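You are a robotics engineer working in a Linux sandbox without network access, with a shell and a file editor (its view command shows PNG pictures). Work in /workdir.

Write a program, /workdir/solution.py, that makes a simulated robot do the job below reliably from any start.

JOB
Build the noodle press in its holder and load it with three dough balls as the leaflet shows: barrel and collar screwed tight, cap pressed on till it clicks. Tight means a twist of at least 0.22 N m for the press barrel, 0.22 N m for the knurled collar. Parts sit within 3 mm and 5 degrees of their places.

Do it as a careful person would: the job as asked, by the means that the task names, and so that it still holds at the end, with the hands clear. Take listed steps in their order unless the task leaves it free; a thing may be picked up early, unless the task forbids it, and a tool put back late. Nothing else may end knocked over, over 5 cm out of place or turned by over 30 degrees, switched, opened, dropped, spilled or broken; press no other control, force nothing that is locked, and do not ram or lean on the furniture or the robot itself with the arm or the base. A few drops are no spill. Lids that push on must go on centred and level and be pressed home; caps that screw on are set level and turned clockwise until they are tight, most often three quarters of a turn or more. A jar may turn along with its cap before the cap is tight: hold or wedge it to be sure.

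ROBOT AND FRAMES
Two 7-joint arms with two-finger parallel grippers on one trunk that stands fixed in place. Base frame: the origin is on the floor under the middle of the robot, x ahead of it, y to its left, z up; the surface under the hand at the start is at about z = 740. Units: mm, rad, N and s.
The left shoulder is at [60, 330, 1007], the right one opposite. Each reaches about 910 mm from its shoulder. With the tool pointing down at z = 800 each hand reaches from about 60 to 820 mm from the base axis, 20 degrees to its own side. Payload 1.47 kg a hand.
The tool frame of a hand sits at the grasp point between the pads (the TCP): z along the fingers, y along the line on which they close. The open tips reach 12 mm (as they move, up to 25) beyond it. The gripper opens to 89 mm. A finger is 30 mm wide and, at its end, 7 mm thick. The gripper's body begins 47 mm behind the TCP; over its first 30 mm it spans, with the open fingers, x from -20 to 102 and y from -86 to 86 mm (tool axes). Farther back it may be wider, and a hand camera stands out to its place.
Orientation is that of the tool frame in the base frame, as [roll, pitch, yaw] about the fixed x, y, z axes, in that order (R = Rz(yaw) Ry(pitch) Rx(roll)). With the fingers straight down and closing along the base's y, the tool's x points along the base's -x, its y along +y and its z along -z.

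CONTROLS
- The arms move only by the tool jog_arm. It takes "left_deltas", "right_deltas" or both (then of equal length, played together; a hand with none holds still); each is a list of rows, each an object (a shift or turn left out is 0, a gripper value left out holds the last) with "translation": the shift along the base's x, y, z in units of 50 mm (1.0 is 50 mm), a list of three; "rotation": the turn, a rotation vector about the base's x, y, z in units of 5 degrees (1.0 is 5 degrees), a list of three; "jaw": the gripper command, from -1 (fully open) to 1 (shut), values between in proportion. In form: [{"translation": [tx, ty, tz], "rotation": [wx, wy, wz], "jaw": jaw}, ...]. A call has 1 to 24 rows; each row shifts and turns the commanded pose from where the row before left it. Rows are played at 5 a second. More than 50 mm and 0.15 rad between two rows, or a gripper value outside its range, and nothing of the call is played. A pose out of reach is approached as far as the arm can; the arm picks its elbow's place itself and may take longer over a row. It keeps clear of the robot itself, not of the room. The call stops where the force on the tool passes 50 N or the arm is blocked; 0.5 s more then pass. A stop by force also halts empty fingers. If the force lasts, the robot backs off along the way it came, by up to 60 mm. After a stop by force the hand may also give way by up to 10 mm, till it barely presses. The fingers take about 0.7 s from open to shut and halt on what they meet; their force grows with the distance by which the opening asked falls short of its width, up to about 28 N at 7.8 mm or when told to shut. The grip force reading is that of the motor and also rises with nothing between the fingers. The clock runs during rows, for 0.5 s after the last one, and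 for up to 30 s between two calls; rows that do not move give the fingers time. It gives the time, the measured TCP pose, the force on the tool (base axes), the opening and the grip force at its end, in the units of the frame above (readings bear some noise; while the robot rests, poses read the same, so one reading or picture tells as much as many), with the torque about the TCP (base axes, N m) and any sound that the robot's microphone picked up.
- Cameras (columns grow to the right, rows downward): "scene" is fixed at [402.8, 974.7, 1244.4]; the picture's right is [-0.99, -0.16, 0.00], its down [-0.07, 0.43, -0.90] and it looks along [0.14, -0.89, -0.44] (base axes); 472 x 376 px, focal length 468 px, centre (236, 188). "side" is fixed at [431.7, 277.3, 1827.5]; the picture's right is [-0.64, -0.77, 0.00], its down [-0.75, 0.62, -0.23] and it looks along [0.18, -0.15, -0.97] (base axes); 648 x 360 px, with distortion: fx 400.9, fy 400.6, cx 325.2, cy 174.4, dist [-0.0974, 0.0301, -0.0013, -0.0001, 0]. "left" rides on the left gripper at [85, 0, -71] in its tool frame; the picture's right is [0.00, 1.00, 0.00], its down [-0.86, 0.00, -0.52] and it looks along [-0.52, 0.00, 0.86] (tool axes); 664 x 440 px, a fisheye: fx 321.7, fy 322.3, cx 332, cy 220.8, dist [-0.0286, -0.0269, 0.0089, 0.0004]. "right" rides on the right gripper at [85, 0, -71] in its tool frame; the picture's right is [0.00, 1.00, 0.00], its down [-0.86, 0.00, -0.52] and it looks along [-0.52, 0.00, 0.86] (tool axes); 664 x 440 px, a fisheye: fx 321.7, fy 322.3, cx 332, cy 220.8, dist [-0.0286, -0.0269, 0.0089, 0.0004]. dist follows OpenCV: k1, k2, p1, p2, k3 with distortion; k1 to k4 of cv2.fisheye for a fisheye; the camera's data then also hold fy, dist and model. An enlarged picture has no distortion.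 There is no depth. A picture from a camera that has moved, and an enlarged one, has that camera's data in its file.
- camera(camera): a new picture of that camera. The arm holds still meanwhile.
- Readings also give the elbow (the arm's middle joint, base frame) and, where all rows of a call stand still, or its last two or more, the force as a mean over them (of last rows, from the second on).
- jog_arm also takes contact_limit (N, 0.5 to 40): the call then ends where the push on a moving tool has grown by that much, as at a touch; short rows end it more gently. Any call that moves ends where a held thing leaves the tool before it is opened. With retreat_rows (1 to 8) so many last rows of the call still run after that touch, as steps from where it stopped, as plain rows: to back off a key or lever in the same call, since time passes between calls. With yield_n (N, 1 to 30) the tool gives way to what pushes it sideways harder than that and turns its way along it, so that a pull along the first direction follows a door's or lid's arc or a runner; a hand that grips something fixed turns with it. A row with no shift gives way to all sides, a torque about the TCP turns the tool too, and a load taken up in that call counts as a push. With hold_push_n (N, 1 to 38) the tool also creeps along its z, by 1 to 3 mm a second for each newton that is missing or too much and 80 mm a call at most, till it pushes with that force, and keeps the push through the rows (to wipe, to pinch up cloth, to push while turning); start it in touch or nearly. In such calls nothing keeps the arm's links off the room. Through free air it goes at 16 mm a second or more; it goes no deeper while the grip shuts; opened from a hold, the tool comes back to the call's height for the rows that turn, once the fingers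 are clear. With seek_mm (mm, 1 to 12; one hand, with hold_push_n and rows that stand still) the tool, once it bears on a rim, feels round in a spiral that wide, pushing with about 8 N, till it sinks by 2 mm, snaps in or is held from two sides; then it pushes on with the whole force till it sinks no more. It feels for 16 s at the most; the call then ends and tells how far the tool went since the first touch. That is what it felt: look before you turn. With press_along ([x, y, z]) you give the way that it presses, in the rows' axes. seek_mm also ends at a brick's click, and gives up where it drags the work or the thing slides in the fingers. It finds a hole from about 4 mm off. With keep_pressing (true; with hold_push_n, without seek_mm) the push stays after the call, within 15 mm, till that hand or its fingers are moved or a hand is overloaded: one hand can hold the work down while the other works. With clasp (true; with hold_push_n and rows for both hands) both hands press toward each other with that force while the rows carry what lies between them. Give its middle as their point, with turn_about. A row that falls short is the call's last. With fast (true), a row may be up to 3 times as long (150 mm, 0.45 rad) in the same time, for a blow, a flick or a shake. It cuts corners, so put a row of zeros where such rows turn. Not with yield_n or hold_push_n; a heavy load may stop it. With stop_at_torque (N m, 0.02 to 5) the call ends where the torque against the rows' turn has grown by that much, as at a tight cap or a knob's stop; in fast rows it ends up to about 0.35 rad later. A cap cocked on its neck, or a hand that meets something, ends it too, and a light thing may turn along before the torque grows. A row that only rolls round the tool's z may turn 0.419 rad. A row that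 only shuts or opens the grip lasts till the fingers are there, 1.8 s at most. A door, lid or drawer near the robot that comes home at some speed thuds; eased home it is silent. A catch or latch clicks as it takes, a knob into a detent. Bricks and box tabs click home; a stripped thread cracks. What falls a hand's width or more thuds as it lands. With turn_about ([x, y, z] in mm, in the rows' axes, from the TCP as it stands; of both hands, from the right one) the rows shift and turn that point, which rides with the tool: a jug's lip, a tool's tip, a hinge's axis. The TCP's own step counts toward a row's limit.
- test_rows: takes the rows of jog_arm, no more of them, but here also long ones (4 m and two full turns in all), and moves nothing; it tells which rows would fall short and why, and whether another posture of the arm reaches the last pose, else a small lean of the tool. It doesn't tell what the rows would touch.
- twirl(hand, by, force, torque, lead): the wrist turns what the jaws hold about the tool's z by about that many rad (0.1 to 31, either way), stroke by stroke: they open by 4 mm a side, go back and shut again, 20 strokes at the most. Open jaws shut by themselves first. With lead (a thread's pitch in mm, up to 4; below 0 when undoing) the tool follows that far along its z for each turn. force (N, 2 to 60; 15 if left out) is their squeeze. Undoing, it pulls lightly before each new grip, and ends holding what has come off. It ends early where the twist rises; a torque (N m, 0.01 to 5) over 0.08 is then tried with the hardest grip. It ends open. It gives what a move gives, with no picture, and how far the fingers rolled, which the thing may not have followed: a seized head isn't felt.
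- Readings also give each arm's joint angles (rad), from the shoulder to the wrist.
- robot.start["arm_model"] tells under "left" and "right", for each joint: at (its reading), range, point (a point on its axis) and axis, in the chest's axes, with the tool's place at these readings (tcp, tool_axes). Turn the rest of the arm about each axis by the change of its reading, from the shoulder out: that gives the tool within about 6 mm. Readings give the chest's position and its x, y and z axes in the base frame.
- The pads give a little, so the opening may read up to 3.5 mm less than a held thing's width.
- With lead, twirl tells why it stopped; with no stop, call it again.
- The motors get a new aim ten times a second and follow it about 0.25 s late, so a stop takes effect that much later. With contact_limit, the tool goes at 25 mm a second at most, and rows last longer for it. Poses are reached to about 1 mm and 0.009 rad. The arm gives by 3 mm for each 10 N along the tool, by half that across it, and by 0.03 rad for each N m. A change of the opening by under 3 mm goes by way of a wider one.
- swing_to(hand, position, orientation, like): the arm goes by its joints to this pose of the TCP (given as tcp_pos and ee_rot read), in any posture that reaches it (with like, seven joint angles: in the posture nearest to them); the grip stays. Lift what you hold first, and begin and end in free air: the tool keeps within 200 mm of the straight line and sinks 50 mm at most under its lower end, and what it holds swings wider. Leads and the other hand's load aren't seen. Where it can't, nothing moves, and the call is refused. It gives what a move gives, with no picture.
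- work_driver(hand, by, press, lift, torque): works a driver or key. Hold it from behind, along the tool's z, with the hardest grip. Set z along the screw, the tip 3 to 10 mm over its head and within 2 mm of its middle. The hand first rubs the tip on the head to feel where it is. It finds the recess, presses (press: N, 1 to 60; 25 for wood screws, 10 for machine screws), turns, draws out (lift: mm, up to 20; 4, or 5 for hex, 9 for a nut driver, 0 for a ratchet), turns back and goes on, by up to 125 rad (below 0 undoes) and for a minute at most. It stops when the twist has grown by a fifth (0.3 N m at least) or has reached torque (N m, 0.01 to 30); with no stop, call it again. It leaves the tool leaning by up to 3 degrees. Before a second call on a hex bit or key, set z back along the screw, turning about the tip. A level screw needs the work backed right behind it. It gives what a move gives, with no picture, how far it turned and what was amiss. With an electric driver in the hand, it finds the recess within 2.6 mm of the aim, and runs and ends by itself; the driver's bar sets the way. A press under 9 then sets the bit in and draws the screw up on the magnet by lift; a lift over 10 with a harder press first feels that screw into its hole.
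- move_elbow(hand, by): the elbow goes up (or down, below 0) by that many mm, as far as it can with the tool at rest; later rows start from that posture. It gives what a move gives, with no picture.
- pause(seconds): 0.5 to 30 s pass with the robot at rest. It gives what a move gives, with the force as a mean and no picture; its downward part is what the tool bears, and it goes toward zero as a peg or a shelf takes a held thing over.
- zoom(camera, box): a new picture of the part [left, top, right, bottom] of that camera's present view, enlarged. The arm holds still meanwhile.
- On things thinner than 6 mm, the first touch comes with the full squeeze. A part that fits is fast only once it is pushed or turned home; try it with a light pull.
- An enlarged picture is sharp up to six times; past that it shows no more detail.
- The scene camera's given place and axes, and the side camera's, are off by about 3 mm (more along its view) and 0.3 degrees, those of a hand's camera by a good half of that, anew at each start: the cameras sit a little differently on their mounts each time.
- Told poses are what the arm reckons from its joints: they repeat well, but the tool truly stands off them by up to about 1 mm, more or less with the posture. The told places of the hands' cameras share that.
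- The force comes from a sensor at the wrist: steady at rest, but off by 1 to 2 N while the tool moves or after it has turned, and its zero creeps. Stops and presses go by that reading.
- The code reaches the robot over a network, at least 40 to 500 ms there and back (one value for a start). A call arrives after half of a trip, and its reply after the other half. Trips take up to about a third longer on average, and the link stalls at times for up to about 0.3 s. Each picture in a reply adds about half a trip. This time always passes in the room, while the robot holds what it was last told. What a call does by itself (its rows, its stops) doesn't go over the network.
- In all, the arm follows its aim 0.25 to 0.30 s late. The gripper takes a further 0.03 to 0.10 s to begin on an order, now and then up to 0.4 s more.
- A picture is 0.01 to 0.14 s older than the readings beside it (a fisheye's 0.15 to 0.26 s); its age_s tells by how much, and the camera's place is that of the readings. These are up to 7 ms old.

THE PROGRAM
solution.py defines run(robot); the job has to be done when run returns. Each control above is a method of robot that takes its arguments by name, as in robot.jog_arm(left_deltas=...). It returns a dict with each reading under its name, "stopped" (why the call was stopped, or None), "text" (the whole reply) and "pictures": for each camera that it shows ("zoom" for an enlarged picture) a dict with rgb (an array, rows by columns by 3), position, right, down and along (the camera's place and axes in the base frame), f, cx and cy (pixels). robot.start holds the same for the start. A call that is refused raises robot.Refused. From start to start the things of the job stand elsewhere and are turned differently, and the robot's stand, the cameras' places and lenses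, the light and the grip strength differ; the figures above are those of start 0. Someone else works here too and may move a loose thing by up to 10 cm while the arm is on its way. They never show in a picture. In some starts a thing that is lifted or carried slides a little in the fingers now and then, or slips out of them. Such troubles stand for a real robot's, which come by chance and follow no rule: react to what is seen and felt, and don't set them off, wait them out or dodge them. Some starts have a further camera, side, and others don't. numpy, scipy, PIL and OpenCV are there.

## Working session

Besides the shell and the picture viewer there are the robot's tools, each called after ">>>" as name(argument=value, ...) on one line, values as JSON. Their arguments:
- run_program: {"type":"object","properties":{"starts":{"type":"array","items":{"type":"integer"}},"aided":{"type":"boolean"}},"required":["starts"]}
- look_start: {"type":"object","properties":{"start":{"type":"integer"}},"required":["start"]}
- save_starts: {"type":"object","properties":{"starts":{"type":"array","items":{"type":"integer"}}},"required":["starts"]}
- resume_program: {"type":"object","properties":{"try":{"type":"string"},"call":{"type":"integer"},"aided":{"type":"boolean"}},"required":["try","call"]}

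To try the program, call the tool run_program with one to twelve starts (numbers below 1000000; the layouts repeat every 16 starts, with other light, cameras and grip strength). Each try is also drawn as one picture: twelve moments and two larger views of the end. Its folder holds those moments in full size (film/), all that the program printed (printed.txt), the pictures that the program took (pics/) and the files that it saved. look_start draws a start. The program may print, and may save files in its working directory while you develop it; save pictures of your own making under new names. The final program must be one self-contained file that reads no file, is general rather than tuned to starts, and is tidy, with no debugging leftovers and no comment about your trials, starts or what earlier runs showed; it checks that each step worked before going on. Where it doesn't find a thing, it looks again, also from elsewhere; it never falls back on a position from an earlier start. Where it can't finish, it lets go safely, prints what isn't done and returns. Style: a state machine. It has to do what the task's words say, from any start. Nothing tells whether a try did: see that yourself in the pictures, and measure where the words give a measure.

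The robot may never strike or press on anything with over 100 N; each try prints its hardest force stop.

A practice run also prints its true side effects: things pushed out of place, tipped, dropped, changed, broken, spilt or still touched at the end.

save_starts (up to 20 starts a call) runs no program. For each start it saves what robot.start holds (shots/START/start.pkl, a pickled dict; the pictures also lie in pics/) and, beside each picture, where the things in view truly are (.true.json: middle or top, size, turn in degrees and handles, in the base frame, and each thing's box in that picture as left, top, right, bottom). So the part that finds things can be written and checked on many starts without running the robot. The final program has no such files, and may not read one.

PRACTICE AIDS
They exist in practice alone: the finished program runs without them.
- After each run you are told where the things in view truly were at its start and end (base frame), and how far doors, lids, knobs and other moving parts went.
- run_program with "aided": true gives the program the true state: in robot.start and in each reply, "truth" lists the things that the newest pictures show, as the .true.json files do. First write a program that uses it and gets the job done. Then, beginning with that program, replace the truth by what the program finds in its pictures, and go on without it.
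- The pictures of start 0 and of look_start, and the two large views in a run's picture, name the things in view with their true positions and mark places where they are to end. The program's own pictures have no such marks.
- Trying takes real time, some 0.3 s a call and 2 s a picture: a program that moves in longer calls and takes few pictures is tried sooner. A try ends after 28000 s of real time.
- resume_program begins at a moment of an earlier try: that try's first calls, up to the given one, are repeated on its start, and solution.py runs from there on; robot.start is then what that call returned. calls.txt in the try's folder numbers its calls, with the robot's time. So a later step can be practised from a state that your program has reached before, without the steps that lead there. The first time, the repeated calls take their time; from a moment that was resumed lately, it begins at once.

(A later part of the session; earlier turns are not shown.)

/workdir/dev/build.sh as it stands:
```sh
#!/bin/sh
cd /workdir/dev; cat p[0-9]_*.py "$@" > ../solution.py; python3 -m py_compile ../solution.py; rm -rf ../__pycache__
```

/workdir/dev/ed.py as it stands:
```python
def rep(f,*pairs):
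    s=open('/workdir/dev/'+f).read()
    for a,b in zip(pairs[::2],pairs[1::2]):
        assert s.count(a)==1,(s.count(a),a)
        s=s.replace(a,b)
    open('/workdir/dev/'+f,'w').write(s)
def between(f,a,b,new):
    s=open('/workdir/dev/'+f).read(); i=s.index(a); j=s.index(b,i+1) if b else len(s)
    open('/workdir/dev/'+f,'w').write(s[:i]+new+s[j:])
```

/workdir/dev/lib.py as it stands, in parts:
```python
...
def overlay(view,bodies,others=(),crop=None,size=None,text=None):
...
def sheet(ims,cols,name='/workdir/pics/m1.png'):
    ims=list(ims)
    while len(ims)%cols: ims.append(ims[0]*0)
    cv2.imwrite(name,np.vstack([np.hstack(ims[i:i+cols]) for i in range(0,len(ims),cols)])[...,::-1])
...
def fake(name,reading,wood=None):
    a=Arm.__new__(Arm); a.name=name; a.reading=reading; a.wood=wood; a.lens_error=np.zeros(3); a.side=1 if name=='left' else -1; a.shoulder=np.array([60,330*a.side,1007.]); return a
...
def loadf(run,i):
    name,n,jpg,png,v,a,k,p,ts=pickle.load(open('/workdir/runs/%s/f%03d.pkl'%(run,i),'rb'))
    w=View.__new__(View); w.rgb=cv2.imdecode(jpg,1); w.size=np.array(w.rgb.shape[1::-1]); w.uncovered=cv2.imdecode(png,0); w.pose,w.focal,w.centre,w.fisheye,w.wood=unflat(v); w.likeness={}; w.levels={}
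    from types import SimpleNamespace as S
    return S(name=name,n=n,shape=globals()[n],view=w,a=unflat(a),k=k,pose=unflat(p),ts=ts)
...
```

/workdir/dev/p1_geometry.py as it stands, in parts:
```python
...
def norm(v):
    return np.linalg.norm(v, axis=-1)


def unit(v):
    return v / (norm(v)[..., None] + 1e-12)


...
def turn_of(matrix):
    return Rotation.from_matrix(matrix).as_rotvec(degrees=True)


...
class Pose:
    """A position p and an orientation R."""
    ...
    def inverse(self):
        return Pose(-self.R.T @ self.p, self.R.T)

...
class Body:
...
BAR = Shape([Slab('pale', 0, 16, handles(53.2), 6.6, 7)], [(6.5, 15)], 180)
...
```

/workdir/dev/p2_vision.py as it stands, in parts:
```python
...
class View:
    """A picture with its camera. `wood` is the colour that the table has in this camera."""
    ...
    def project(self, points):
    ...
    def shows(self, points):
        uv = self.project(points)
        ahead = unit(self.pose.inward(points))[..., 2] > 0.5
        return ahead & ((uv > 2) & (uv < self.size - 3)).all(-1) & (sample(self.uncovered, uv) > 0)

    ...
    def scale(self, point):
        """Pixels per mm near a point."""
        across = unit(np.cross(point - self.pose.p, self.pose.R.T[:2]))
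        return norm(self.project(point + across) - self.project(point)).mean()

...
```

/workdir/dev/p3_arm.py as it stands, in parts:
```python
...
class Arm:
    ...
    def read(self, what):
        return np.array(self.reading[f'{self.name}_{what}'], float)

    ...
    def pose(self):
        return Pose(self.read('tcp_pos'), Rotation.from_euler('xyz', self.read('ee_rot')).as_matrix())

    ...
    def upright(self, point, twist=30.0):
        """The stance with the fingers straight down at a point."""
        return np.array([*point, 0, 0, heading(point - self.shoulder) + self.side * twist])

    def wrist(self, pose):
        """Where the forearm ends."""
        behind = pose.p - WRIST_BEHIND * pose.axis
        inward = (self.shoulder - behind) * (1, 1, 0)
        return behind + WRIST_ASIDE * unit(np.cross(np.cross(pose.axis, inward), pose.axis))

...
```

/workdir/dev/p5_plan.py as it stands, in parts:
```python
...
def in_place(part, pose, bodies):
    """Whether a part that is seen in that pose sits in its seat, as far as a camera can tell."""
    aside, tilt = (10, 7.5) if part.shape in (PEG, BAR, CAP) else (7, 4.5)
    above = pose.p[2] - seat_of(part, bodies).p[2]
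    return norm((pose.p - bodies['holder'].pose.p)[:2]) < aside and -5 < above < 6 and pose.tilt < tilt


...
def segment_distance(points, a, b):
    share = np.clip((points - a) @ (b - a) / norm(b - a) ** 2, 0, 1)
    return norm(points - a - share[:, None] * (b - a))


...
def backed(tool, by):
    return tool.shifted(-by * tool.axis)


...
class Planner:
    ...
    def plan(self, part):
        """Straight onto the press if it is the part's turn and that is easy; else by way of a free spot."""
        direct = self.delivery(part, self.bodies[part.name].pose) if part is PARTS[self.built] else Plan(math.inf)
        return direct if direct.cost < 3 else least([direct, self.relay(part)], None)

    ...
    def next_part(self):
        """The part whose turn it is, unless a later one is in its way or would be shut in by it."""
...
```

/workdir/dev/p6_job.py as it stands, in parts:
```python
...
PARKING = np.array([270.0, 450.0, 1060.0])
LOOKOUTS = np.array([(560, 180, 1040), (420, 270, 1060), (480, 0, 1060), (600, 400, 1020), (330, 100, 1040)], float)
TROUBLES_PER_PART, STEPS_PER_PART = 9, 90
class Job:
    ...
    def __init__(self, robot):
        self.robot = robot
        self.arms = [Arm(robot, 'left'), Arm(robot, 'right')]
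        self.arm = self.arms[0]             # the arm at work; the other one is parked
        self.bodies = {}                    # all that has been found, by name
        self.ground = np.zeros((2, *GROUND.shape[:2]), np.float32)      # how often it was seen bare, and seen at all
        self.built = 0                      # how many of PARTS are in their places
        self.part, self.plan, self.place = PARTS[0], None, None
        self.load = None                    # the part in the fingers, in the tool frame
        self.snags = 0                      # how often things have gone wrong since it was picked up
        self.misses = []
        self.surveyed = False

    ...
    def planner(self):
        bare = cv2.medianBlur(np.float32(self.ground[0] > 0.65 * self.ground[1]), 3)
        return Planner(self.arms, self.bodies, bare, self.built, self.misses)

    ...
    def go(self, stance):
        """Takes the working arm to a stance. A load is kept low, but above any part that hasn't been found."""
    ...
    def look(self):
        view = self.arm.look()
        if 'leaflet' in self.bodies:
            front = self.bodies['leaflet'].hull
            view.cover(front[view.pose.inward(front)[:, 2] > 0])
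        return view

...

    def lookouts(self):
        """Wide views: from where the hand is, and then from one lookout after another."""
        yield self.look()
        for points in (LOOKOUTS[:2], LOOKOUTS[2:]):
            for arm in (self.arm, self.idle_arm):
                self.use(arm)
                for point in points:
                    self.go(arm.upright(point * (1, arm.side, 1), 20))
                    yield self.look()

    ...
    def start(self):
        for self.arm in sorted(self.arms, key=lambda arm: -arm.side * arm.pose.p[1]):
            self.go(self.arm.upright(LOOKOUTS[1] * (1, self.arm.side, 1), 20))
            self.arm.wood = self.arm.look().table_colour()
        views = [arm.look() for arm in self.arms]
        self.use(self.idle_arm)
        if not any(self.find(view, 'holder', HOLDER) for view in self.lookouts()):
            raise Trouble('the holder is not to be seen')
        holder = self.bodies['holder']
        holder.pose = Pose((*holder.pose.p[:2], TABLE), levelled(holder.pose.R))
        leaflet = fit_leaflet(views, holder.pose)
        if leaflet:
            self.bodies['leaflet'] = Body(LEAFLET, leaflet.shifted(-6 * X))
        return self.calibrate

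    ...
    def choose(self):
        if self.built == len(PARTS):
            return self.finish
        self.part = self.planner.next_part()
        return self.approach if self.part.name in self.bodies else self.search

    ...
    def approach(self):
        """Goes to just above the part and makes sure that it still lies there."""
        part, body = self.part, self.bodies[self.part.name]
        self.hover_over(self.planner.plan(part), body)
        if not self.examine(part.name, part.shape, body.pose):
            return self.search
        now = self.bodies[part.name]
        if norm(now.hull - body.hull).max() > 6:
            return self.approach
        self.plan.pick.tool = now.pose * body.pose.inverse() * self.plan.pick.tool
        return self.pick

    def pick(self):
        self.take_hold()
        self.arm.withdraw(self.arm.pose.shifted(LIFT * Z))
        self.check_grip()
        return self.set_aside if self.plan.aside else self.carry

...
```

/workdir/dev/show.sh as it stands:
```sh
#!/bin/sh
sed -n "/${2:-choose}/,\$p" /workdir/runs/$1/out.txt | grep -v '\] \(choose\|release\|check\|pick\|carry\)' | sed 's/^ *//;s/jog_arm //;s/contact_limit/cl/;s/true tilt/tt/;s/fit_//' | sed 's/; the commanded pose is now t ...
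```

View /workdir/pics/m1.png

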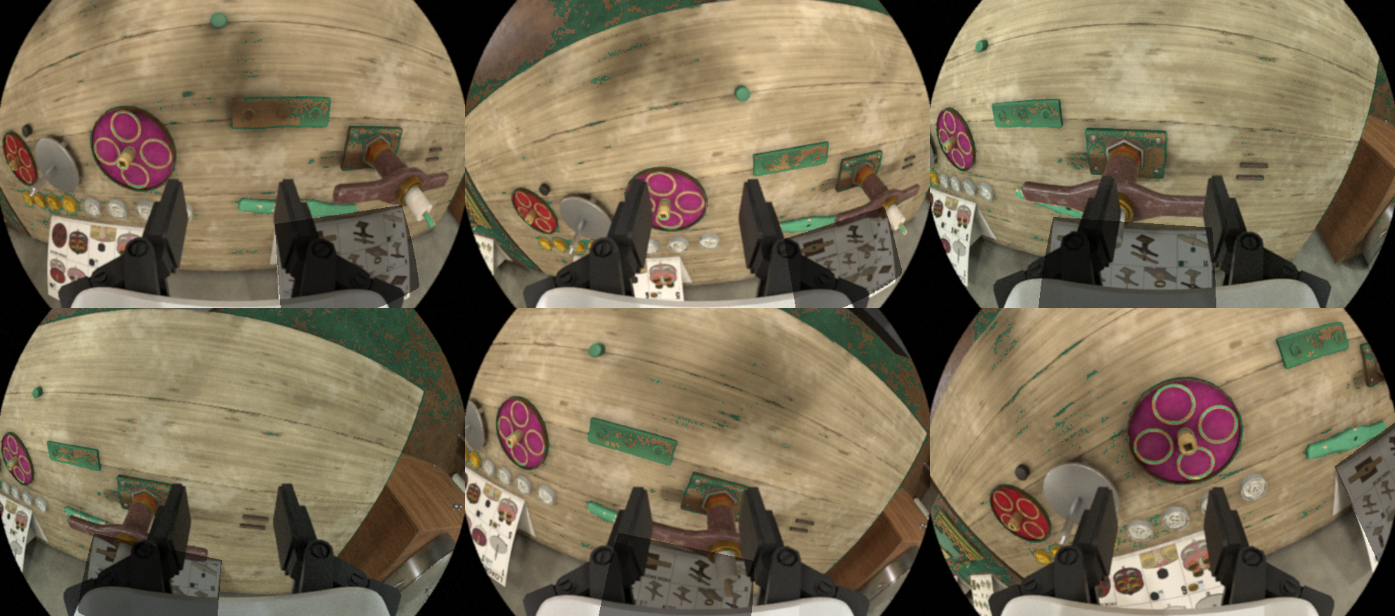

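```bash
cd /workdir/dev && python3 - <<'E'
from ed import *
rep('p6_job.py','''    def lookouts(self):
        """Wide views: from where the hand is, and then from one lookout after another."""
        yield self.look()
''','''    def lookouts(self, last=None):
        """Wide views: from where the hand is, from above where a body was last, then from one lookout after another."""
        yield self.look()
        if last:
            out = (last.middle - self.arm.shoulder) * (1, 1, 0)
            self.go(self.arm.upright(self.arm.shoulder + np.clip(norm(out) - 75, 240, 590) * unit(out) + 35 * Z, 20))
            yield self.look()
''',"(600, 400, 1020)","(650, 370, 1020)",
"for view in self.lookouts()):\n            return self.choose","for view in self.lookouts(last)):\n            return self.choose",
'''        now = self.bodies[part.name]
        if norm(now.hull - body.hull).max() > 6:
            return self.approach
        self.plan.pick.tool = now.pose * body.pose.inverse() * self.plan.pick.tool
        return self.pick
''','''        pick = self.plan.pick
        planned, pick.tool = pick.tool, self.bodies[part.name].pose * body.pose.inverse() * pick.tool
        change = planned.inverse() * pick.tool
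        self.snags += 1
        return self.pick if max(norm(change.p), norm(turn_of(change.R))) < 4 + 2 * self.snags else self.approach
''',
"        self.part = self.planner.next_part()\n","        self.part, self.snags = self.planner.next_part(), 0\n",
"# how often things have gone wrong since it was picked up","# how often the present step had to be done again")
rep('p5_plan.py',"aside, tilt = (10, 7.5)","aside, tilt = (10, 10)")
E
grep -h "loose DIE" ../runs/023_*/out.txt | cut -c1-110 | head; ./build.sh dbg.py
```

```text
     #15 fit_loose DIE [542.5 304.4 747.0] tilt 0.0 yaw -3.9 e 0.89 c 0.72 err [-0.5  1.4  0.0] true tilt 0 ya
     #27 fit_loose DIE [543.7 303.8 747.0] tilt 0.0 yaw -3.9 e 0.86 c 0.81 err [0.7 0.8 0.0] true tilt 0 yaw 5
     #15 fit_loose DIE [520.3 352.1 747.0] tilt 0.0 yaw 21.7 e 0.87 c 0.72 err [ 0.3  1.1 -0.0] true tilt 0 ya
     #30 fit_loose DIE [519.6 351.2 747.0] tilt 0.0 yaw 21.6 e 0.86 c 0.75 err [-0.4  0.2  0.0] true tilt 0 ya
     #17 fit_loose DIE [450.0 365.7 747.0] tilt 0.0 yaw 29.8 e 0.81 c 0.72 err [-1.0  0.7  0.0] true tilt 0 ya
     #33 fit_loose DIE [450.9 365.1 747.0] tilt 0.0 yaw 29.7 e 0.95 c 0.78 err [-0.1  0.1  0.0] true tilt 0 ya
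     #16 fit_loose DIE [615.6 509.5 747.0] tilt 0.0 yaw -15.9 e 0.84 c 0.79 err [-1.4  3.5  0.0] true tilt 0 y
     #32 fit_loose DIE [617.3 506.8 747.0] tilt 0.0 yaw -16.0 e 0.92 c 0.77 err [0.3 0.8 0.0] true tilt 0 yaw 
```

>>> run_program(starts=[12,13,14,15], aided=true)

```text
start 12: the program ran to its end; ended at 1071 s after 434 calls; force stops 0; side effects: none; picture: runs/026_start12/film.png
truly, at the start (base frame, mm): six-sided die ring middle [430.0, 173.0, 757.0], turned -123.0 degrees; seven-hole die middle [471.0, -15.0, 747.0], turned 89.0 degrees; rubber seal middle [530.0, 147.0, 742.0], turned 113.0 degrees; dark handle yoke middle [717.0, 155.0, 749.0], turned -90.0 degrees; stiff dough ball middle [498.0, -376.0, 754.0], turned 19.0 degrees; stiff dough ball middle [535.0, 70.0, 754.0], turned 171.0 degrees; stiff dough ball middle [479.0, -70.0, 754.0], turned 155.0 degrees; plunger peg middle [587.0, -282.0, 792.0], turned 117.0 degrees; pale plunger bar middle [727.0, -186.0, 748.0], turned 81.0 degrees; press barrel middle [493.0, 302.0, 803.0], turned 124.0 degrees; knurled collar middle [400.0, -211.0, 747.0], turned 12.0 degrees; plunger cap middle [611.0, -214.0, 750.0], turned -168.0 degrees
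truly, at the end (base frame, mm): six-sided die ring middle [595.0, -30.0, 771.0], turned -148.0 degrees; seven-hole die middle [595.0, -30.0, 789.0], turned 91.0 degrees; rubber seal middle [596.0, -31.0, 776.0], turned 57.0 degrees; dark handle yoke middle [595.0, -30.0, 880.0], turned -92.0 degrees; stiff dough ball middle [590.0, -31.0, 836.0], turned 175.0 degrees; stiff dough ball middle [600.0, -29.0, 810.0], turned 55.0 degrees; stiff dough ball middle [599.0, -29.0, 862.0], turned 55.0 degrees; plunger peg middle [594.0, -31.0, 928.0], turned 145.0 degrees; pale plunger bar middle [592.0, -33.0, 959.0], turned 90.0 degrees; press barrel middle [595.0, -30.0, 842.0], turned 72.0 degrees; knurled collar middle [595.0, -30.0, 896.0], turned -14.0 degrees; plunger cap middle [591.0, -33.0, 978.0], turned -4.0 degrees
yoke: it has slid in the fingers
The press is built and loaded.

start 13: the program ran to its end; ended at 982 s after 428 calls; force stops 0; side effects: none; picture: runs/026_start13/film.png
truly, at the start (base frame, mm): six-sided die ring middle [533.0, 371.0, 757.0], turned -23.0 degrees; seven-hole die middle [673.0, 465.0, 747.0], turned 3.0 degrees; rubber seal middle [618.0, 350.0, 749.0], turned 90.0 degrees; dark handle yoke middle [726.0, 266.0, 749.0], turned -89.0 degrees; stiff dough ball middle [382.0, -90.0, 754.0], turned 40.0 degrees; stiff dough ball middle [565.0, -90.0, 754.0], turned 111.0 degrees; stiff dough ball middle [383.0, 2.0, 754.0], turned 149.0 degrees; plunger peg middle [632.0, -151.0, 792.0], turned -6.0 degrees; pale plunger bar middle [734.0, -64.0, 748.0], turned -94.0 degrees; press barrel middle [370.0, 77.0, 803.0], turned -63.0 degrees; knurled collar middle [461.0, 153.0, 747.0], turned -65.0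 degrees; plunger cap middle [625.0, -42.0, 750.0], turned -97.0 degrees
truly, at the end (base frame, mm): six-sided die ring middle [595.0, 120.0, 771.0], turned -31.0 degrees; seven-hole die middle [595.0, 121.0, 789.0], turned -93.0 degrees; rubber seal middle [594.0, 121.0, 776.0], turned 133.0 degrees; dark handle yoke middle [595.0, 120.0, 880.0], turned -92.0 degrees; stiff dough ball middle [595.0, 116.0, 862.0], turned -74.0 degrees; stiff dough ball middle [595.0, 116.0, 810.0], turned -127.0 degrees; stiff dough ball middle [595.0, 125.0, 836.0], turned -164.0 degrees; plunger peg middle [594.0, 122.0, 928.0], turned 11.0 degrees; pale plunger bar middle [594.0, 123.0, 959.0], turned -89.0 degrees; press barrel middle [595.0, 120.0, 842.0], turned -43.0 degrees; knurled collar middle [595.0, 120.0, 896.0], turned -156.0 degrees; plunger cap middle [593.0, 125.0, 978.0], turned 140.0 degrees; purple lined steaming tray middle [580.0, -395.0, 765.0], turned -96.0 degrees
die ring: the left arm stopped on its way: stopped in row 7 (left hand): the held thing left the tool; the commanded pose is now the measured one
die ring: the left arm stopped as it drew back: stopped in row 6 (left hand): the held thing left the tool; the commanded pose is now the measured one
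collar: the left arm stopped on its way: stopped in row 12 (left hand): the held thing left the tool; the commanded pose is now the measured one
The press is built and loaded.

start 14: the program ran to its end; ended at 1864 s after 545 calls; force stops 1, the hardest at 76 N; side effects: none; picture: runs/026_start14/film.png
truly, at the start (base frame, mm): six-sided die ring middle [374.0, 114.0, 757.0], turned 1.0 degrees; seven-hole die middle [614.0, 147.0, 747.0], turned 28.0 degrees; rubber seal middle [597.0, 281.0, 742.0], turned 80.0 degrees; dark handle yoke middle [772.0, 179.0, 749.0], turned -95.0 degrees; stiff dough ball middle [719.0, -116.0, 754.0], turned -10.0 degrees; stiff dough ball middle [442.0, -268.0, 754.0], turned -22.0 degrees; stiff dough ball middle [527.0, 14.0, 754.0], turned 31.0 degrees; plunger peg middle [664.0, -251.0, 792.0], turned 61.0 degrees; pale plunger bar middle [818.0, -193.0, 748.0], turned 92.0 degrees; press barrel middle [507.0, 225.0, 803.0], turned -70.0 degrees; knurled collar middle [463.0, -102.0, 747.0], turned -150.0 degrees; plunger cap middle [599.0, -377.0, 750.0], turned -167.0 degrees
truly, at the end (base frame, mm): six-sided die ring middle [500.0, -65.0, 757.0], turned -139.0 degrees; seven-hole die middle [500.0, -65.0, 775.0], turned -16.0 degrees; rubber seal middle [500.0, -65.0, 762.0], turned -149.0 degrees; dark handle yoke middle [500.0, -66.0, 866.0], turned -17.0 degrees; stiff dough ball middle [490.0, -199.0, 754.0], turned 66.0 degrees; stiff dough ball middle [442.0, -268.0, 754.0], turned -22.0 degrees; stiff dough ball middle [527.0, 14.0, 754.0], turned 31.0 degrees; plunger peg middle [664.0, -251.0, 792.0], turned 61.0 degrees; pale plunger bar middle [818.0, -193.0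, 748.0], turned 92.0 degrees; press barrel middle [500.0, -65.0, 828.0], turned 126.0 degrees; knurled collar middle [500.0, -65.0, 889.0], turned -180.0 degrees; plunger cap middle [599.0, -377.0, 750.0], turned -167.0 degrees
collar: it jammed in its thread
collar: the barrel is not seen where it should be
collar: the right arm stopped on its way: stopped in row 10 (right hand): the force on the tool passed its limit at 76 N (the readings are from after the stop); the commanded pose is now the measured one
collar: the right arm stopped on its way: stopped in row 5 (right hand): the force on the tool changed by as much as was asked; the commanded pose now lies on the row's line, as far along as the tool got
collar: it is not seen in its place
collar: it is not seen in its place
collar: it is not seen in its place
collar: it is not seen in its place
collar: it is not seen in its place
collar: it is not seen in its place
Not done: collar, dough ball 1, dough ball 2, dough ball 3, peg, bar, cap

start 15: the program ran to its end; ended at 1466 s after 560 calls; force stops 2, the hardest at 66 N; side effects: none; picture: runs/026_start15/film.png
truly, at the start (base frame, mm): six-sided die ring middle [454.0, 160.0, 757.0], turned -7.0 degrees; seven-hole die middle [529.0, 388.0, 747.0], turned 154.0 degrees; rubber seal middle [534.0, 264.0, 742.0], turned 77.0 degrees; dark handle yoke middle [737.0, 193.0, 749.0], turned -90.0 degrees; stiff dough ball middle [498.0, 41.0, 754.0], turned 180.0 degrees; stiff dough ball middle [624.0, -201.0, 754.0], turned 153.0 degrees; stiff dough ball middle [594.0, -148.0, 754.0], turned 11.0 degrees; plunger peg middle [462.0, -134.0, 792.0], turned -19.0 degrees; pale plunger bar middle [743.0, -148.0, 748.0], turned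 -91.0 degrees; press barrel middle [571.0, 174.0, 803.0], turned -132.0 degrees; knurled collar middle [410.0, 0.0, 747.0], turned 2.0 degrees; plunger cap middle [653.0, -253.0, 750.0], turned 30.0 degrees
truly, at the end (base frame, mm): six-sided die ring middle [595.0, 20.0, 771.0], turned -30.0 degrees; seven-hole die middle [596.0, 20.0, 789.0], turned -148.0 degrees; rubber seal middle [596.0, 20.0, 776.0], turned 61.0 degrees; dark handle yoke middle [596.0, 20.0, 880.0], turned -91.0 degrees; stiff dough ball middle [592.0, 23.0, 836.0], turned 69.0 degrees; stiff dough ball middle [599.0, 17.0, 862.0], turned -165.0 degrees; stiff dough ball middle [599.0, 17.0, 810.0], turned -33.0 degrees; plunger peg middle [594.0, 22.0, 928.0], turned 47.0 degrees; pale plunger bar middle [593.0, 24.0, 959.0], turned -31.0 degrees; press barrel middle [595.0, 20.0, 842.0], turned -66.0 degrees; knurled collar middle [595.0, 20.0, 896.0], turned -21.0 degrees; plunger cap middle [455.0, 188.0, 750.0], turned -160.0 degrees; purple lined steaming tray middle [580.0, -495.0, 765.0], turned -96.0 degrees
cap: the right arm stopped on its way: stopped in row 15 (right hand): the held thing left the tool; the commanded pose is now the measured one
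cap: the fingers met something on the way down
cap: it stuck 13 mm above its place
cap: it stuck 13 mm above its place
cap: it stuck 13 mm above its place
cap: it stuck 12 mm above its place
cap: the left arm stopped on its way: stopped in row 12 (left hand): the force on the tool passed its limit at 66 N (the readings are from after the stop); the commanded pose is now the measured one
cap: the left arm stopped on its way: stopped in row 3 (left hand): the force on the tool changed by as much as was asked; the commanded pose now lies on the row's line, as far along as the tool got
cap: the left arm stopped on its way: stopped in row 9 (left hand): the force on the tool changed by as much as was asked; the commanded pose now lies on the row's line, as far along as the tool got
cap: the left arm stopped on its way: stopped in row 4 (left hand): the force on the tool changed by as much as was asked; the commanded pose now lies on the row's line, as far along as the tool got
Not done: cap
```

```bash
cd /workdir/dev && ./show.sh 026_start14 "approach collar" 260 | head -32 | sed "s/'by': 6.283185307179586, 'force': 25, 'torque': 0.35, 'lead': 3.0//"; echo; ./show.sh 026_start15 "approach cap" 170 | awk '/accept bar/{p=1} p' | grep -v refine | head -64
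```

```text
[222 t=593 cpu=55] approach collar
#53 loose COLLAR [ 462.6 -103.0  747.0] tilt 0.0 yaw -0.0 e 0.94 c 1.00 err [-0.4 -1.0 -0.0] tt 0 yaw -150.0
plan right cost 1.8 grasp 0.0 lean 0 twist 119 open 74 
#54 refine COLLAR [607.1 -68.6 933.2] tilt 0.7 yaw -44.8 e 0.90 c 0.89 err [0.1 0.4 0.2] tt 1 yaw 165.0
#55 freely COLLAR [607.0 -68.7 933.2] tilt 0.7 yaw -44.8 e 0.90 c 0.89 err [0.0 0.3 0.2] tt 1 yaw 165.0
#56 level BARREL [645.6 -29.4 842.5] tilt 0.0 yaw 90.0 e 0.84 c 0.89 err [0.6 0.6 0.5] tt 0 yaw -124.0
load [-0.3  0.3 23.2] w 57.6 twist 160
[236 t=620 cpu=57] insert collar
242 {'cl': 4} [645.0, -29.4, 920.9] F [-0.5, -1.1, -3.2] w 57.1 touch
[242 t=634 cpu=57] screw collar
243 {'hold_push_n': 8} [645.7, -29.3, 920.7] F [-3.3, -2.2, 7.4] w 57.1
244 twirl {} [644.2, -30.9, 919.0] F [0.1, 0.2, -0.2] w 71.5 fingers rolled: 6.283 strokes: 3
245 twirl {} [643.5, -29.9, 917.5] F [0.3, 0.2, 0.0] w 71.5 fingers rolled: 6.283 strokes: 3
246 twirl {} [644.8, -29.5, 915.6] F [0.3, 0.3, -0.2] w 71.5 fingers rolled: 6.283 strokes: 3
247 twirl {} [645.7, -30.4, 915.8] F [0.0, 0.4, 0.1] w 71.5 fingers rolled: 0.367 strokes: 2 stopped: the twist at the wrist rose to the torque asked for
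248 twirl {'by': -18.84955592153876, 'force': 40, 'lead': -3.0} [644.8, -30.0, 924.6] F [-0.2, 0.1, 0.0] w 71.5 fingers rolled: -15.202 strokes: 7
TROUBLE it jammed in its thread
[249 t=812 cpu=58] recover collar
#57 refine COLLAR [607.8 -65.9 932.4] tilt 1.5 yaw -44.6 e 0.52 c 0.73 err [0.8 1.1 4.4] tt 0 yaw 169.0
#58 freely COLLAR [606.7 -67.2 928.4] tilt 0.3 yaw -44.6 e 0.82 c 0.86 err [-0.3 -0.2  0.4] tt 0 yaw 169.0
#59 level BARREL [648.2 -25.8 842.5] tilt 0.0 yaw 90.0 e 0.16 c 0.13 err [ 41.2  41.2 -24.5] tt 0 yaw 119.0
TROUBLE the barrel is not seen where it should be
load [-0.5 -0.7 28.7] w 56.9 twist 160
[253 t=819 cpu=59] recover collar
[254 t=822 cpu=59] set_aside collar
255 {} [506.8, -75.7, 899.4] F [0.6, -1.8, -6.0] w 56.9 stops so far: 1, the hardest at 76 N stopped in row 10 (right hand): the force on the tool passed its limit at 76 N (the readings are from after the stop)
TROUBLE the right arm stopped on its way: stopped in row 10 (right hand): the force on the tool passed its limit at 76 N (the readings are from after the stop)
[255 t=826 cpu=60] recover collar
256 {'cl': 12} [506.5, -73.4, 913.6] F [-0.1, 0.1, -9.9] w 56.9 stops so far: 1, the hardest at 76 N
[256 t=828 cpu=60] set_aside collar
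257 {'cl': 10} [492.5, -61.4, 899.1] F [-0.5, 1.2, -6.4] w 56.9 stops so far: 1, the hardest at 76 N touch
TROUBLE the right arm stopped on its way: stopped in row 5 (right hand): the force on the tool changed by as much as was asked; the commanded pose now lies on the row's line, as far along as the tool got
```

```bash
cd /workdir/dev && ./show.sh 026_start15 "accept bar" 170 | grep -v refine | head -60;  python3 - <<'E'
import re,glob
for d in sorted(glob.glob('/workdir/runs/0[12]*/out.txt')):
    t=open(d).read()
    for m in re.finditer(r'screw (\w+)\n((?:     \d+ .*\n)+)',t):
        zs=[float(z) for z in re.findall(r', ([\d.]+)\] F',m[2])]; r=re.findall(r'rolled: ([-\d.]+)',m[2])
        if zs: print(d.split('/')[3],m[1],'sunk %.1f'%(zs[0]-min(zs)),'turns %.2f'%(sum(float(x) for x in r if float(x)>0)/6.283),end=' | ')
    print()
E
```

```text
[148 t=333 cpu=34] accept barrel
[148 t=333 cpu=35] approach dough ball 1
#41 loose BALL [ 595.3 -149.1  753.9] tilt 0.0 yaw 0.0 e 0.85 c 0.94 err [ 1.3 -1.1 -0.1] tt 0 yaw 11.0
plan right cost 3.5 grasp 0.0 lean 0 twist 79 open 44 aside
[158 t=357 cpu=38] set_aside dough ball 1
161 {'cl': 3} [449.9, -239.8, 769.8] F [0.3, 0.3, -0.3] w 27.7 touch
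#42 loose BALL [ 451.4 -238.9  753.9] tilt 0.0 yaw -74.9 e 0.87 c 0.80 err [ 0.4  0.1 -0.1] tt 1 yaw -64.0
[165 t=369 cpu=43] approach yoke
#43 loose YOKE [736.8 193.8 749.0] tilt 0.0 yaw 89.8 e 0.82 c 0.94 err [-0.2  0.8  0.0] tt 0 yaw -90.0
plan left cost 5.2 grasp 0.0 lean 0 twist 101 open 88 
#45 freely YOKE [524.3  63.1 936.0] tilt 0.8 yaw 89.8 e 0.75 c 0.72 err [0.3 0.1 1.0] tt 1 yaw -90.0
#46 level BARREL [595.7  19.0 842.5] tilt 0.0 yaw 89.9 e 0.78 c 0.82 err [ 0.7 -1.0  0.5] tt 0 yaw -65.0
load [ 1.0  0.2 19.4] w 71.9 twist 119
[179 t=400 cpu=46] insert yoke
185 {'cl': 4} [595.7, 20.5, 924.0] F [-0.1, 0.3, -1.1] w 71.9 touch
#48 freely YOKE [595.6  19.4 914.1] tilt 1.1 yaw 89.9 e 0.77 c 0.74 err [-0.4  0.4  1.1] tt 1 yaw -90.0
187 {'hold_push_n': 6, 'seek_mm': 3} [596.2, 18.5, 890.6] F [-2.0, 3.3, 4.0] w 71.9 the left: [0.4, -1.3, -0.1]
188 {'cl': 4} [596.4, 18.6, 890.6] F [-1.9, 2.5, 2.9] w 71.9 touch
#49 freely YOKE [595.2  18.9 878.7] tilt 0.3 yaw 90.0 e 0.84 c 0.78 err [-0.8 -0.1 -1.3] tt 0 yaw -90.0
[192 t=437 cpu=47] accept yoke
[192 t=437 cpu=47] approach collar
#50 loose COLLAR [411.5  -0.6 747.0] tilt 0.0 yaw 0.0 e 0.88 c 1.00 err [ 1.5 -0.6  0.0] tt 0 yaw 2.0
plan right cost 0.6 grasp 0.0 lean 0 twist 133 open 74 
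#52 freely COLLAR [582.9 -33.5 933.9] tilt 0.7 yaw -15.3 e 0.94 c 0.90 err [ 0.9 -0.5  0.9] tt 0 yaw -10.0
#53 level BARREL [596.1  19.3 842.5] tilt 0.0 yaw 89.9 e 0.59 c 0.81 err [1.1 0.3 0.5] tt 0 yaw -65.0
load [ 0.5  0.4 23.2] w 57.8 twist 135
[204 t=462 cpu=50] insert collar
208 {'cl': 4} [595.2, 18.7, 921.7] F [-1.0, -0.8, 0.5] w 57.8 touch
[208 t=471 cpu=50] screw collar
209 {'hold_push_n': 8} [595.1, 18.6, 921.6] F [-3.1, -1.5, 7.6] w 57.8
210 twirl {'by': 6.283185307179586, 'force': 25, 'torque': 0.35, 'lead': 3.0} [595.2, 19.3, 919.3] F [0.5, 0.1, -0.3] w 71.9 fingers rolled: 6.283 strokes: 3
211 twirl {'by': 6.283185307179586, 'force': 25, 'torque': 0.35, 'lead': 3.0} [595.2, 20.4, 916.6] F [0.2, 0.1, -0.2] w 71.9 fingers rolled: 6.283 strokes: 3
212 twirl {'by': 6.283185307179586, 'force': 25, 'torque': 0.35, 'lead': 3.0} [594.4, 20.8, 914.4] F [0.1, -0.2, -0.3] w 71.6 fingers rolled: 6.283 strokes: 3
213 twirl {'by': 6.283185307179586, 'force': 25, 'torque': 0.35, 'lead': 3.0} [595.4, 20.3, 914.5] F [0.3, 0.1, -0.1] w 71.6 fingers rolled: 0.192 strokes: 2 stopped: the
[216 t=563 cpu=50] accept collar
[216 t=563 cpu=50] square collar
#54 freely YOKE [596.2  20.6 877.8] tilt 6.6 yaw 87.1 e 0.75 c 0.88 err [ 0.2  0.6 -2.2] tt 0 yaw -92.0
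224 {'stop_at_torque': 0.18} [596.1, 20.4, 892.0] F [-1.5, -0.3, 0.3] w 71.9 stopped in row 8 (right hand): the torque grew by the amount asked
#55 freely YOKE [596.6  18.4 879.3] tilt 0.6 yaw 88.7 e 0.85 c 0.79 err [ 0.6 -0.6 -0.7] tt 0 yaw -91.0
[227 t=591 cpu=52] approach dough ball 1
#56 loose BALL [ 451.3 -239.2  753.9] tilt 0.0 yaw -74.9 e 0.89 c 0.76 err [ 0.3 -0.2 -0.1] tt 1 yaw -64.0
plan right cost 0.4 grasp 0.0 lean 0 twist 163 open 44 
#58 freely BALL [568.5 -27.7 940.2] tilt 0.2 yaw -45.2 e 0.97 c 0.64 err [0.5 0.3 1.2] tt 1 yaw -34.0
#59 level BARREL [596.3  19.6 842.5] tilt 0.0 yaw 89.9 e 0.64 c 0.94 err [ 1.3 -0.4  0.5] tt 0 yaw -66.0
load [ 0.8  0.4 29.8] w 27.7 twist 151
[241 t=612 cpu=53] insert dough ball 1
#60 level BARREL [595.8  19.8 842.5] tilt 0.0 yaw 89.9 e 0.81 c 0.93 err [ 0.8 -0.2  0.5] tt 0 yaw -66.0
[252 t=628 cpu=54] accept dough ball 1
[252 t=628 cpu=55] approach dough ball 2
#62 loose BALL [499.4  39.3 753.9] tilt 0.0 yaw -0.0 e 0.93 c 1.00 err [ 1.4 -1.7 -0.1] tt 0 yaw 180.0
plan right cost 1.0 grasp 0.6 lean 15 twist 60 open 44 
#64 freely BALL [610.5 -31.3 940.4] tilt 0.2 yaw -60.1 e 0.96 c 0.84 err [ 0.5 -0.3  0.4] tt 0 yaw 120.0
#65 level BARREL [596.2  20.0 842.5] tilt 0.0 yaw 89.9 e 0.59 c 0.89 err [ 1.2 -0.0  0.5] tt 0 yaw -66.0
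load [10.7  0.3 31.1] w 27.7 twist 109
[266 t=654 cpu=58] insert dough ball 2
#66 level BARREL [596.6  19.2 842.5] tilt 0.0 yaw 89.9 e 0.86 c 0.93 err [ 1.6 -0.8  0.5] tt 0 yaw -66.0
[274 t=667 cpu=58] accept dough ball 2
[274 t=667 cpu=59] approach dough ball 3
#69 loose BALL [ 624.7 -201.1  753.9] tilt 0.0 yaw 0.0 e 0.89 c 0.91 err [ 0.7 -0.1 -0.1] tt 0 yaw 153.0
plan right cost 1.0 grasp 0.6 lean 15 twist 247 open 44 





017_start1 barrel sunk 5.6 turns 3.05 | 017_start1 collar sunk 8.5 turns 3.06 | 

019_start2 barrel sunk 7.5 turns 3.03 | 019_start2 collar sunk 7.7 turns 3.04 | 
019_start3 barrel sunk 8.4 turns 3.04 | 019_start3 collar sunk 8.9 turns 3.05 | 
019_start9 barrel sunk 7.0 turns 3.01 | 019_start9 collar sunk 7.8 turns 3.04 | 

021_start0 barrel sunk 7.4 turns 3.03 | 021_start0 collar sunk 7.7 turns 3.03 | 
021_start4 barrel sunk 7.1 turns 3.01 | 021_start4 collar sunk 6.8 turns 3.03 | 


022_start5 barrel sunk 6.9 turns 3.03 | 022_start5 collar sunk 8.9 turns 3.00 | 
022_start6 barrel sunk 6.3 turns 3.04 | 022_start6 collar sunk 7.0 turns 3.04 | 
022_start7 barrel sunk 5.8 turns 3.01 | 022_start7 collar sunk 7.7 turns 3.01 | 
023_start10 barrel sunk 8.2 turns 3.00 | 023_start10 collar sunk 6.0 turns 3.06 | 
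023_start11 barrel sunk 8.3 turns 3.00 | 023_start11 collar sunk 7.0 turns 3.03 | 
023_start8 barrel sunk 7.3 turns 3.03 | 023_start8 collar sunk 8.1 turns 3.05 | 
023_start9 barrel sunk 9.2 turns 3.03 | 023_start9 collar sunk 8.9 turns 3.03 | 


026_start12 barrel sunk 7.2 turns 3.01 | 026_start12 collar sunk 6.7 turns 3.03 | 
026_start13 barrel sunk 6.4 turns 3.01 | 026_start13 collar sunk 5.9 turns 3.03 | 
026_start14 barrel sunk 7.3 turns 3.03 | 026_start14 collar sunk 5.1 turns 3.06 | 
026_start15 barrel sunk 5.8 turns 3.00 | 026_start15 collar sunk 7.2 turns 3.03 | 
```

```bash
cd /workdir/dev && ./show.sh 026_start15 'accept bar$' 150 | grep -v refine | head -52
```

```text
[346 t=796 cpu=70] accept bar
[346 t=796 cpu=71] approach cap
#89 loose CAP [ 654.0 -252.6  750.5] tilt 0.0 yaw 0.0 e 0.90 c 0.99 err [1.0 0.4 0.5] tt 0 yaw 30.0
plan right cost 1.5 grasp 0.0 lean 0 twist 247 open 42 
355 {} [635.0, -191.8, 1027.7] F [-0.4, 0.6, 0.1] w 0.0 heard: thud stopped in row 15 (right hand): the held thing left the tool
TROUBLE the right arm stopped on its way: stopped in row 15 (right hand): the held thing left the tool
load [-0.0 -0.0 27.8] w 0.0 twist 218
[355 t=820 cpu=73] recover cap
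[355 t=820 cpu=73] search cap
#90 loose CAP [ 797.8 -154.5  750.5] tilt 180.0 yaw 180.0 e 0.88 c 0.92 err [ 1.8 -0.5 -0.5] tt 180 yaw 118.0
[357 t=820 cpu=75] approach cap
#91 loose CAP [ 797.1 -153.7  750.5] tilt 0.0 yaw -0.0 e 0.76 c 1.00 err [ 1.1  0.3 -0.5] tt 180 yaw 118.0
plan right cost 14.5 grasp 4.5 lean 120 twist 202 open 42 aside
[361 t=841 cpu=78] approach cap
#92 loose CAP [ 796.4 -154.5  750.5] tilt 180.0 yaw -180.0 e 0.63 c 0.92 err [ 0.4 -0.5 -0.5] tt 180 yaw 118.0
plan right cost 4.3 grasp 2.1 lean 30 twist 204 open 42 
[364 t=846 cpu=80] approach cap
#93 loose CAP [ 797.4 -155.3  750.5] tilt 0.0 yaw 0.0 e 0.81 c 1.00 err [ 1.4 -1.3 -0.5] tt 180 yaw 118.0
plan right cost 13.5 grasp 4.5 lean 120 twist 202 open 42 aside
[367 t=852 cpu=82] approach cap
#94 loose CAP [ 796.1 -154.3  750.5] tilt 180.0 yaw -180.0 e 0.64 c 0.89 err [ 0.1 -0.3 -0.5] tt 180 yaw 118.0
plan right cost 4.3 grasp 2.1 lean 30 twist 204 open 42 
[370 t=857 cpu=84] approach cap
#95 loose CAP [ 796.6 -154.4  750.5] tilt 0.0 yaw 0.0 e 0.82 c 1.00 err [ 0.6 -0.4 -0.5] tt 180 yaw 118.0
plan right cost 13.4 grasp 4.5 lean 120 twist 202 open 42 aside
[373 t=863 cpu=86] approach cap
#96 loose CAP [ 797.7 -152.7  755.2] tilt 7.0 yaw 0.0 e 0.98 c 0.95 err [1.7 1.3 4.2] tt 180 yaw 118.0
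plan right cost 4.8 grasp 2.1 lean 30 twist 178 open 42 
377 {'cl': 4} [780.3, -160.2, 784.7] F [-0.5, 0.3, 0.2] w 41.9 the right wrist leant on something, up to 11 N
378 {'cl': 4} [784.9, -160.5, 780.3] F [0.2, -0.1, -0.3] w 41.9 the right wrist leant on something, up to 19 N
379 {'cl': 6.0} [783.1, -159.8, 777.7] F [0.0, 0.1, 0.2] w 41.9 the right wrist leant on something, up to 22 N
380 {'cl': 6.0} [782.8, -157.4, 776.2] F [0.0, -0.2, 0.3] w 41.9 the right wrist leant on something, up to 25 N
381 {'cl': 6.0} [781.7, -157.4, 775.5] F [0.0, -0.1, -0.3] w 41.9 the right wrist leant on something, up to 24 N
382 {'cl': 6.0} [777.6, -151.4, 769.0] F [-0.3, -0.5, 1.9] w 41.9 the right wrist leant on something, up to 25 N stops so far: 1, the hardest at 50 N 
TROUBLE the fingers met something on the way down
[382 t=877 cpu=88] recover cap
383 {} [776.8, -150.4, 768.6] F [0.9, -0.2, 2.0] w 45.9 stops so far: 1, the hardest at 50 N
384 {'cl': 12} [742.3, -158.3, 816.4] F [0.0, -0.6, -0.2] w 45.9 stops so far: 1, the hardest at 50 N
[384 t=881 cpu=88] search cap
#97 loose CAP [ 792.0 -143.9  750.5] tilt 180.0 yaw -180.0 e 0.81 c 0.98 err [ 0.0 -0.9 -0.5] tt 180 yaw 122.0
[385 t=881 cpu=88] approach cap
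386 {} [742.3, -158.3, 816.1] F [-0.2, -0.4, -0.3] w 34.0 stops so far: 1, the hardest at 50 N
387 {'cl': 10} [756.0, -170.0, 844.9] F [0.4, 0.2, 0.4] w 34.0 stops so far: 1, the hardest at 50 N
388 {'cl': 10} [771.4, -183.2, 830.2] F [0.5, 0.5, 0.9] w 34.0 stops so far: 1, the hardest at 50 N
389 {'cl': 10} [771.9, -183.4, 823.3] F [0.4, -0.4, -0.3] w 34.0 stops so far: 1, the hardest at 50 N
#98 loose CAP [ 792.6 -141.9  750.5] tilt 0.0 yaw 0.0 e 0.76 c 0.99 err [ 0.6  1.1 -0.5] tt 180 yaw 122.0
plan right cost 15.0 grasp 2.1 lean 150 twist 65 open 34 aside
[390 t=899 cpu=92] approach cap
391 {} [771.7, -183.5, 823.6] F [-0.1, -0.2, -0.1] w 41.9 stops so far: 1, the hardest at 50 N
392 {'cl': 10} [763.1, -172.9, 843.1] F [-0.1, 0.2, -0.9] w 41.9 stops so far: 1, the hardest at 50 N
393 {'cl': 10} [754.8, -162.8, 822.9] F [0.0, 0.0, -0.3] w 41.9 stops so far: 1, the hardest at 50 N
#99 loose CAP [ 791.4 -143.1  750.5] tilt 180.0 yaw -180.0 e 0.66 c 0.88 err [-0.6 -0.1 -0.5] tt 180 yaw 122.0
```

```bash
cd /workdir/dev && ./show.sh 026_start15 '#99 ' 130 | grep -v "refine\|'cl': 1[02]\| {} " | sed 's/stops so far.*//' | head -24; cat > t25.py <<'E'
from lib import *
ims=[]
for i in (90,91,92,96,97,98):
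    f=loadf('026_start15',i); ims.append(overlay(f.view,[Body(f.shape,f.pose)],(),crop=1.4,size=330,text=str(i)))
for r,i in (('026_start15',89),('022_start5',93)):
    f=loadf(r,i); ims.append(overlay(f.view,[Body(f.shape,f.pose)],(),crop=1.4,size=330,text=str(i)))
sheet(ims,4)
E
python3 t25.py
```

```text
#99 loose CAP [ 791.4 -143.1  750.5] tilt 180.0 yaw -180.0 e 0.66 c 0.88 err [-0.6 -0.1 -0.5] tt 180 yaw 122.0
plan right cost 7.7 grasp 2.1 lean 30 twist 218 open 42 
[394 t=914 cpu=94] approach cap
#100 loose CAP [ 792.9 -141.4  750.5] tilt 0.0 yaw 0.0 e 0.75 c 0.99 err [ 0.9  1.6 -0.5] tt 180 yaw 122.0
plan right cost 14.6 grasp 2.1 lean 150 twist 65 open 34 aside
[398 t=930 cpu=98] approach cap
#101 loose CAP [ 792.5 -143.7  750.5] tilt 0.0 yaw 0.0 e 0.77 c 0.82 err [ 0.5 -0.7 -0.5] tt 180 yaw 122.0
plan right cost 7.5 grasp 1.6 lean 30 twist 179 open 42 
403 {'cl': 4} [784.6, -146.0, 777.1] F [-0.1, 0.0, 0.0] w 41.9 
404 {'cl': 4} [787.3, -145.8, 772.2] F [0.0, -0.2, 0.5] w 41.9 
405 {'cl': 6.0} [786.9, -144.6, 771.6] F [0.1, 0.2, 0.0] w 41.9 
406 {'cl': 6.0} [786.9, -144.7, 771.5] F [0.1, 0.0, -0.3] w 41.9 
407 {'cl': 6.0} [787.2, -145.8, 772.6] F [0.0, 0.1, 0.6] w 41.9 
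408 {'cl': 6.0} [787.6, -145.2, 771.5] F [0.1, 0.1, -0.1] w 41.9 
#103 freely CAP [ 571.3  -19.8 1015.8] tilt 4.9 yaw 45.1 e 0.95 c 0.47 err [ 0.3 -0.8  2.8] tt 176 yaw 168.0
load [-9.9  0.7 26.2] w 25.7 twist 145
load [-9.9  0.7 26.2] w 25.7 twist 145
[414 t=978 cpu=102] set_aside cap
#105 freely CAP [448.5  37.3 777.7] tilt 22.9 yaw 46.0 e 0.93 c 0.65 err [-0.5 -4.7 -0.3] tt 177 yaw 174.0
[417 t=994 cpu=104] set_aside cap
#107 freely CAP [450.7  40.1 780.0] tilt 1.1 yaw 76.8 e 0.91 c 0.94 err [ 0.7 -3.9 -2.0] tt 156 yaw -157.0
420 {'cl': 4} [449.9, 29.9, 779.6] F [0.1, 0.2, 0.2] w 24.4 
421 {'cl': 3} [450.6, 30.0, 771.8] F [-0.1, -0.2, 0.2] w 24.4 
#108 loose CAP [449.1  50.8 750.5] tilt 0.0 yaw 77.2 e 0.82 c 0.98 err [ 1.1 -0.2 -0.5] tt 180 yaw -156.0
```

View /workdir/pics/m1.png

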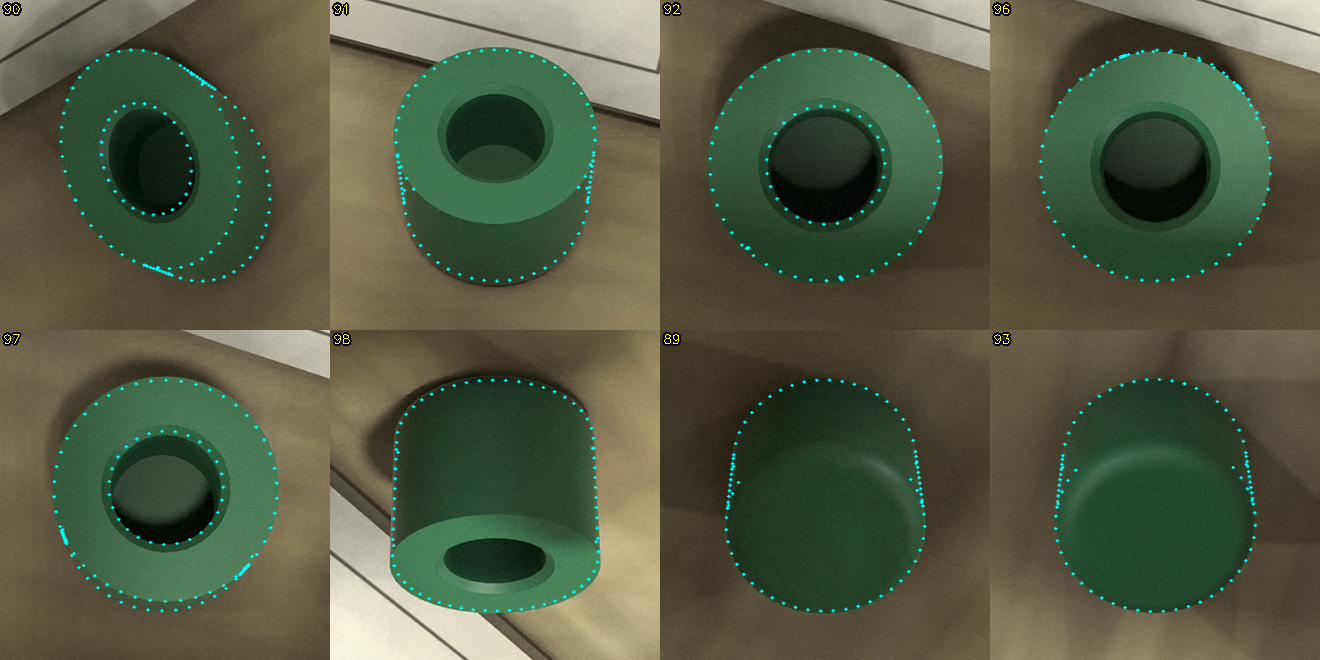

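```bash
cd /workdir/dev && grep -c "leant" ../runs/0*/out.txt | grep -v ":0"; cat > t26.py <<'E'
from lib import *
f=loadf('026_start15',96); 
lens=Pose((85,0,-71),Rotation.from_matrix(np.transpose([[0,1,0],[-.856,0,-.517],[-.517,0,.856]])).as_matrix())
tool=f.view.pose*lens.inverse(); tool=f.pose*f.a[0].inverse()*tool; tool.p=np.array([780.3,-160.2,784.7])
a=fake('right',None); w=a.wrist(tool); b=backed(tool,247).p
u=unit(w-b); side=np.cross(tool.axis,u); print('tilt',180-tool.tilt,'wrist',w,'behind',b,'side',side)
bar=[o for o in f.a[2] if o.shape is BAR][0]; h=bar.hull+(-2,4,0)
for q in h[np.argsort(segment_distance(h,w,b))[:4]]: print(q,'inward',(q-b)@u,'side',(q-b)@side,'axis',(q-b)@tool.axis)
s=pickle.load(open('/workdir/shots/0/start.pkl','rb')); print(s['arm_model']['right'])
v=View(s['pictures']['scene']); ims=[]
for n in (0,1,2,3):
  s=pickle.load(open(f'/workdir/shots/{n}/start.pkl','rb'))
  for c in ('scene','side'):
    if c not in s['pictures']: continue
    v=View(s['pictures'][c])
    for h in ('left','right'):
        a=fake(h,s); t=a.pose; w=a.wrist(t); b=backed(t,247).p; side=np.cross(t.axis,unit(w-b))
        if not v.shows(w[None])[0]: continue
        k=280/(v.scale(w)*330); o=v.project((w+b)/2)-140/k
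        im=cv2.warpAffine(v.rgb,np.array([[k,0,-k*o[0]],[0,k,-k*o[1]]]),(280,280),flags=cv2.INTER_CUBIC)
        P=lambda p:tuple(((v.project(p)-o)*k).astype(int).tolist())
        cv2.line(im,P(b),P(w),(255,0,0),1); cv2.line(im,P(w),P(w+80*side),(0,160,0),1); cv2.line(im,P(w),P(w-80*side),(0,0,255),1); ims.append(im)
sheet(ims[:10],5)
E
python3 t26.py | cut -c1-400
```

```text
../runs/026_start15/out.txt:6
tilt 36.76265902098385 wrist [ 576.84 -206.71  937.1 ] behind [ 635.9  -191.86  982.58] side [-0.23  0.97 -0.01]
[ 603.62 -130.65  963.87] inward 24.318040011583943 side 67.3226604975208 axis 3.966276363825625
[ 602.93 -128.62  969.63] inward 21.01342665194742 side 69.37123708228717 axis -0.7976142860775571
[ 603.18 -128.97  957.97] inward 27.86437590404392 side 69.14292093653869 axis 8.648363855166478
[ 591.72 -130.94  963.62] inward 33.77263865885941 side 69.8127745187279 axis -2.8307372789748833
{'at': [0.65869, -0.12147, 0.06702, 1.8675, 0.0082, 1.39504, -2.41798], 'range': [[-3.05433, 3.05433], [-2.02458, 2.05949], [-3.05433, 3.05433], [-0.05236, 3.15905], [-3.05433, 3.05433], [-1.65806, 3.10669], [-3.05433, 3.05433]], 'point': [[60.0, -330.0, 0.0], [60.0, -330.0, 0.0], [31.9, -351.7, 290.8], [70.9, -317.1, 297.2], [333.3, -84.3, 313.7], [333.3, -84.3, 313.7], [390.3, -34.0, 216.7]], 'a
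```

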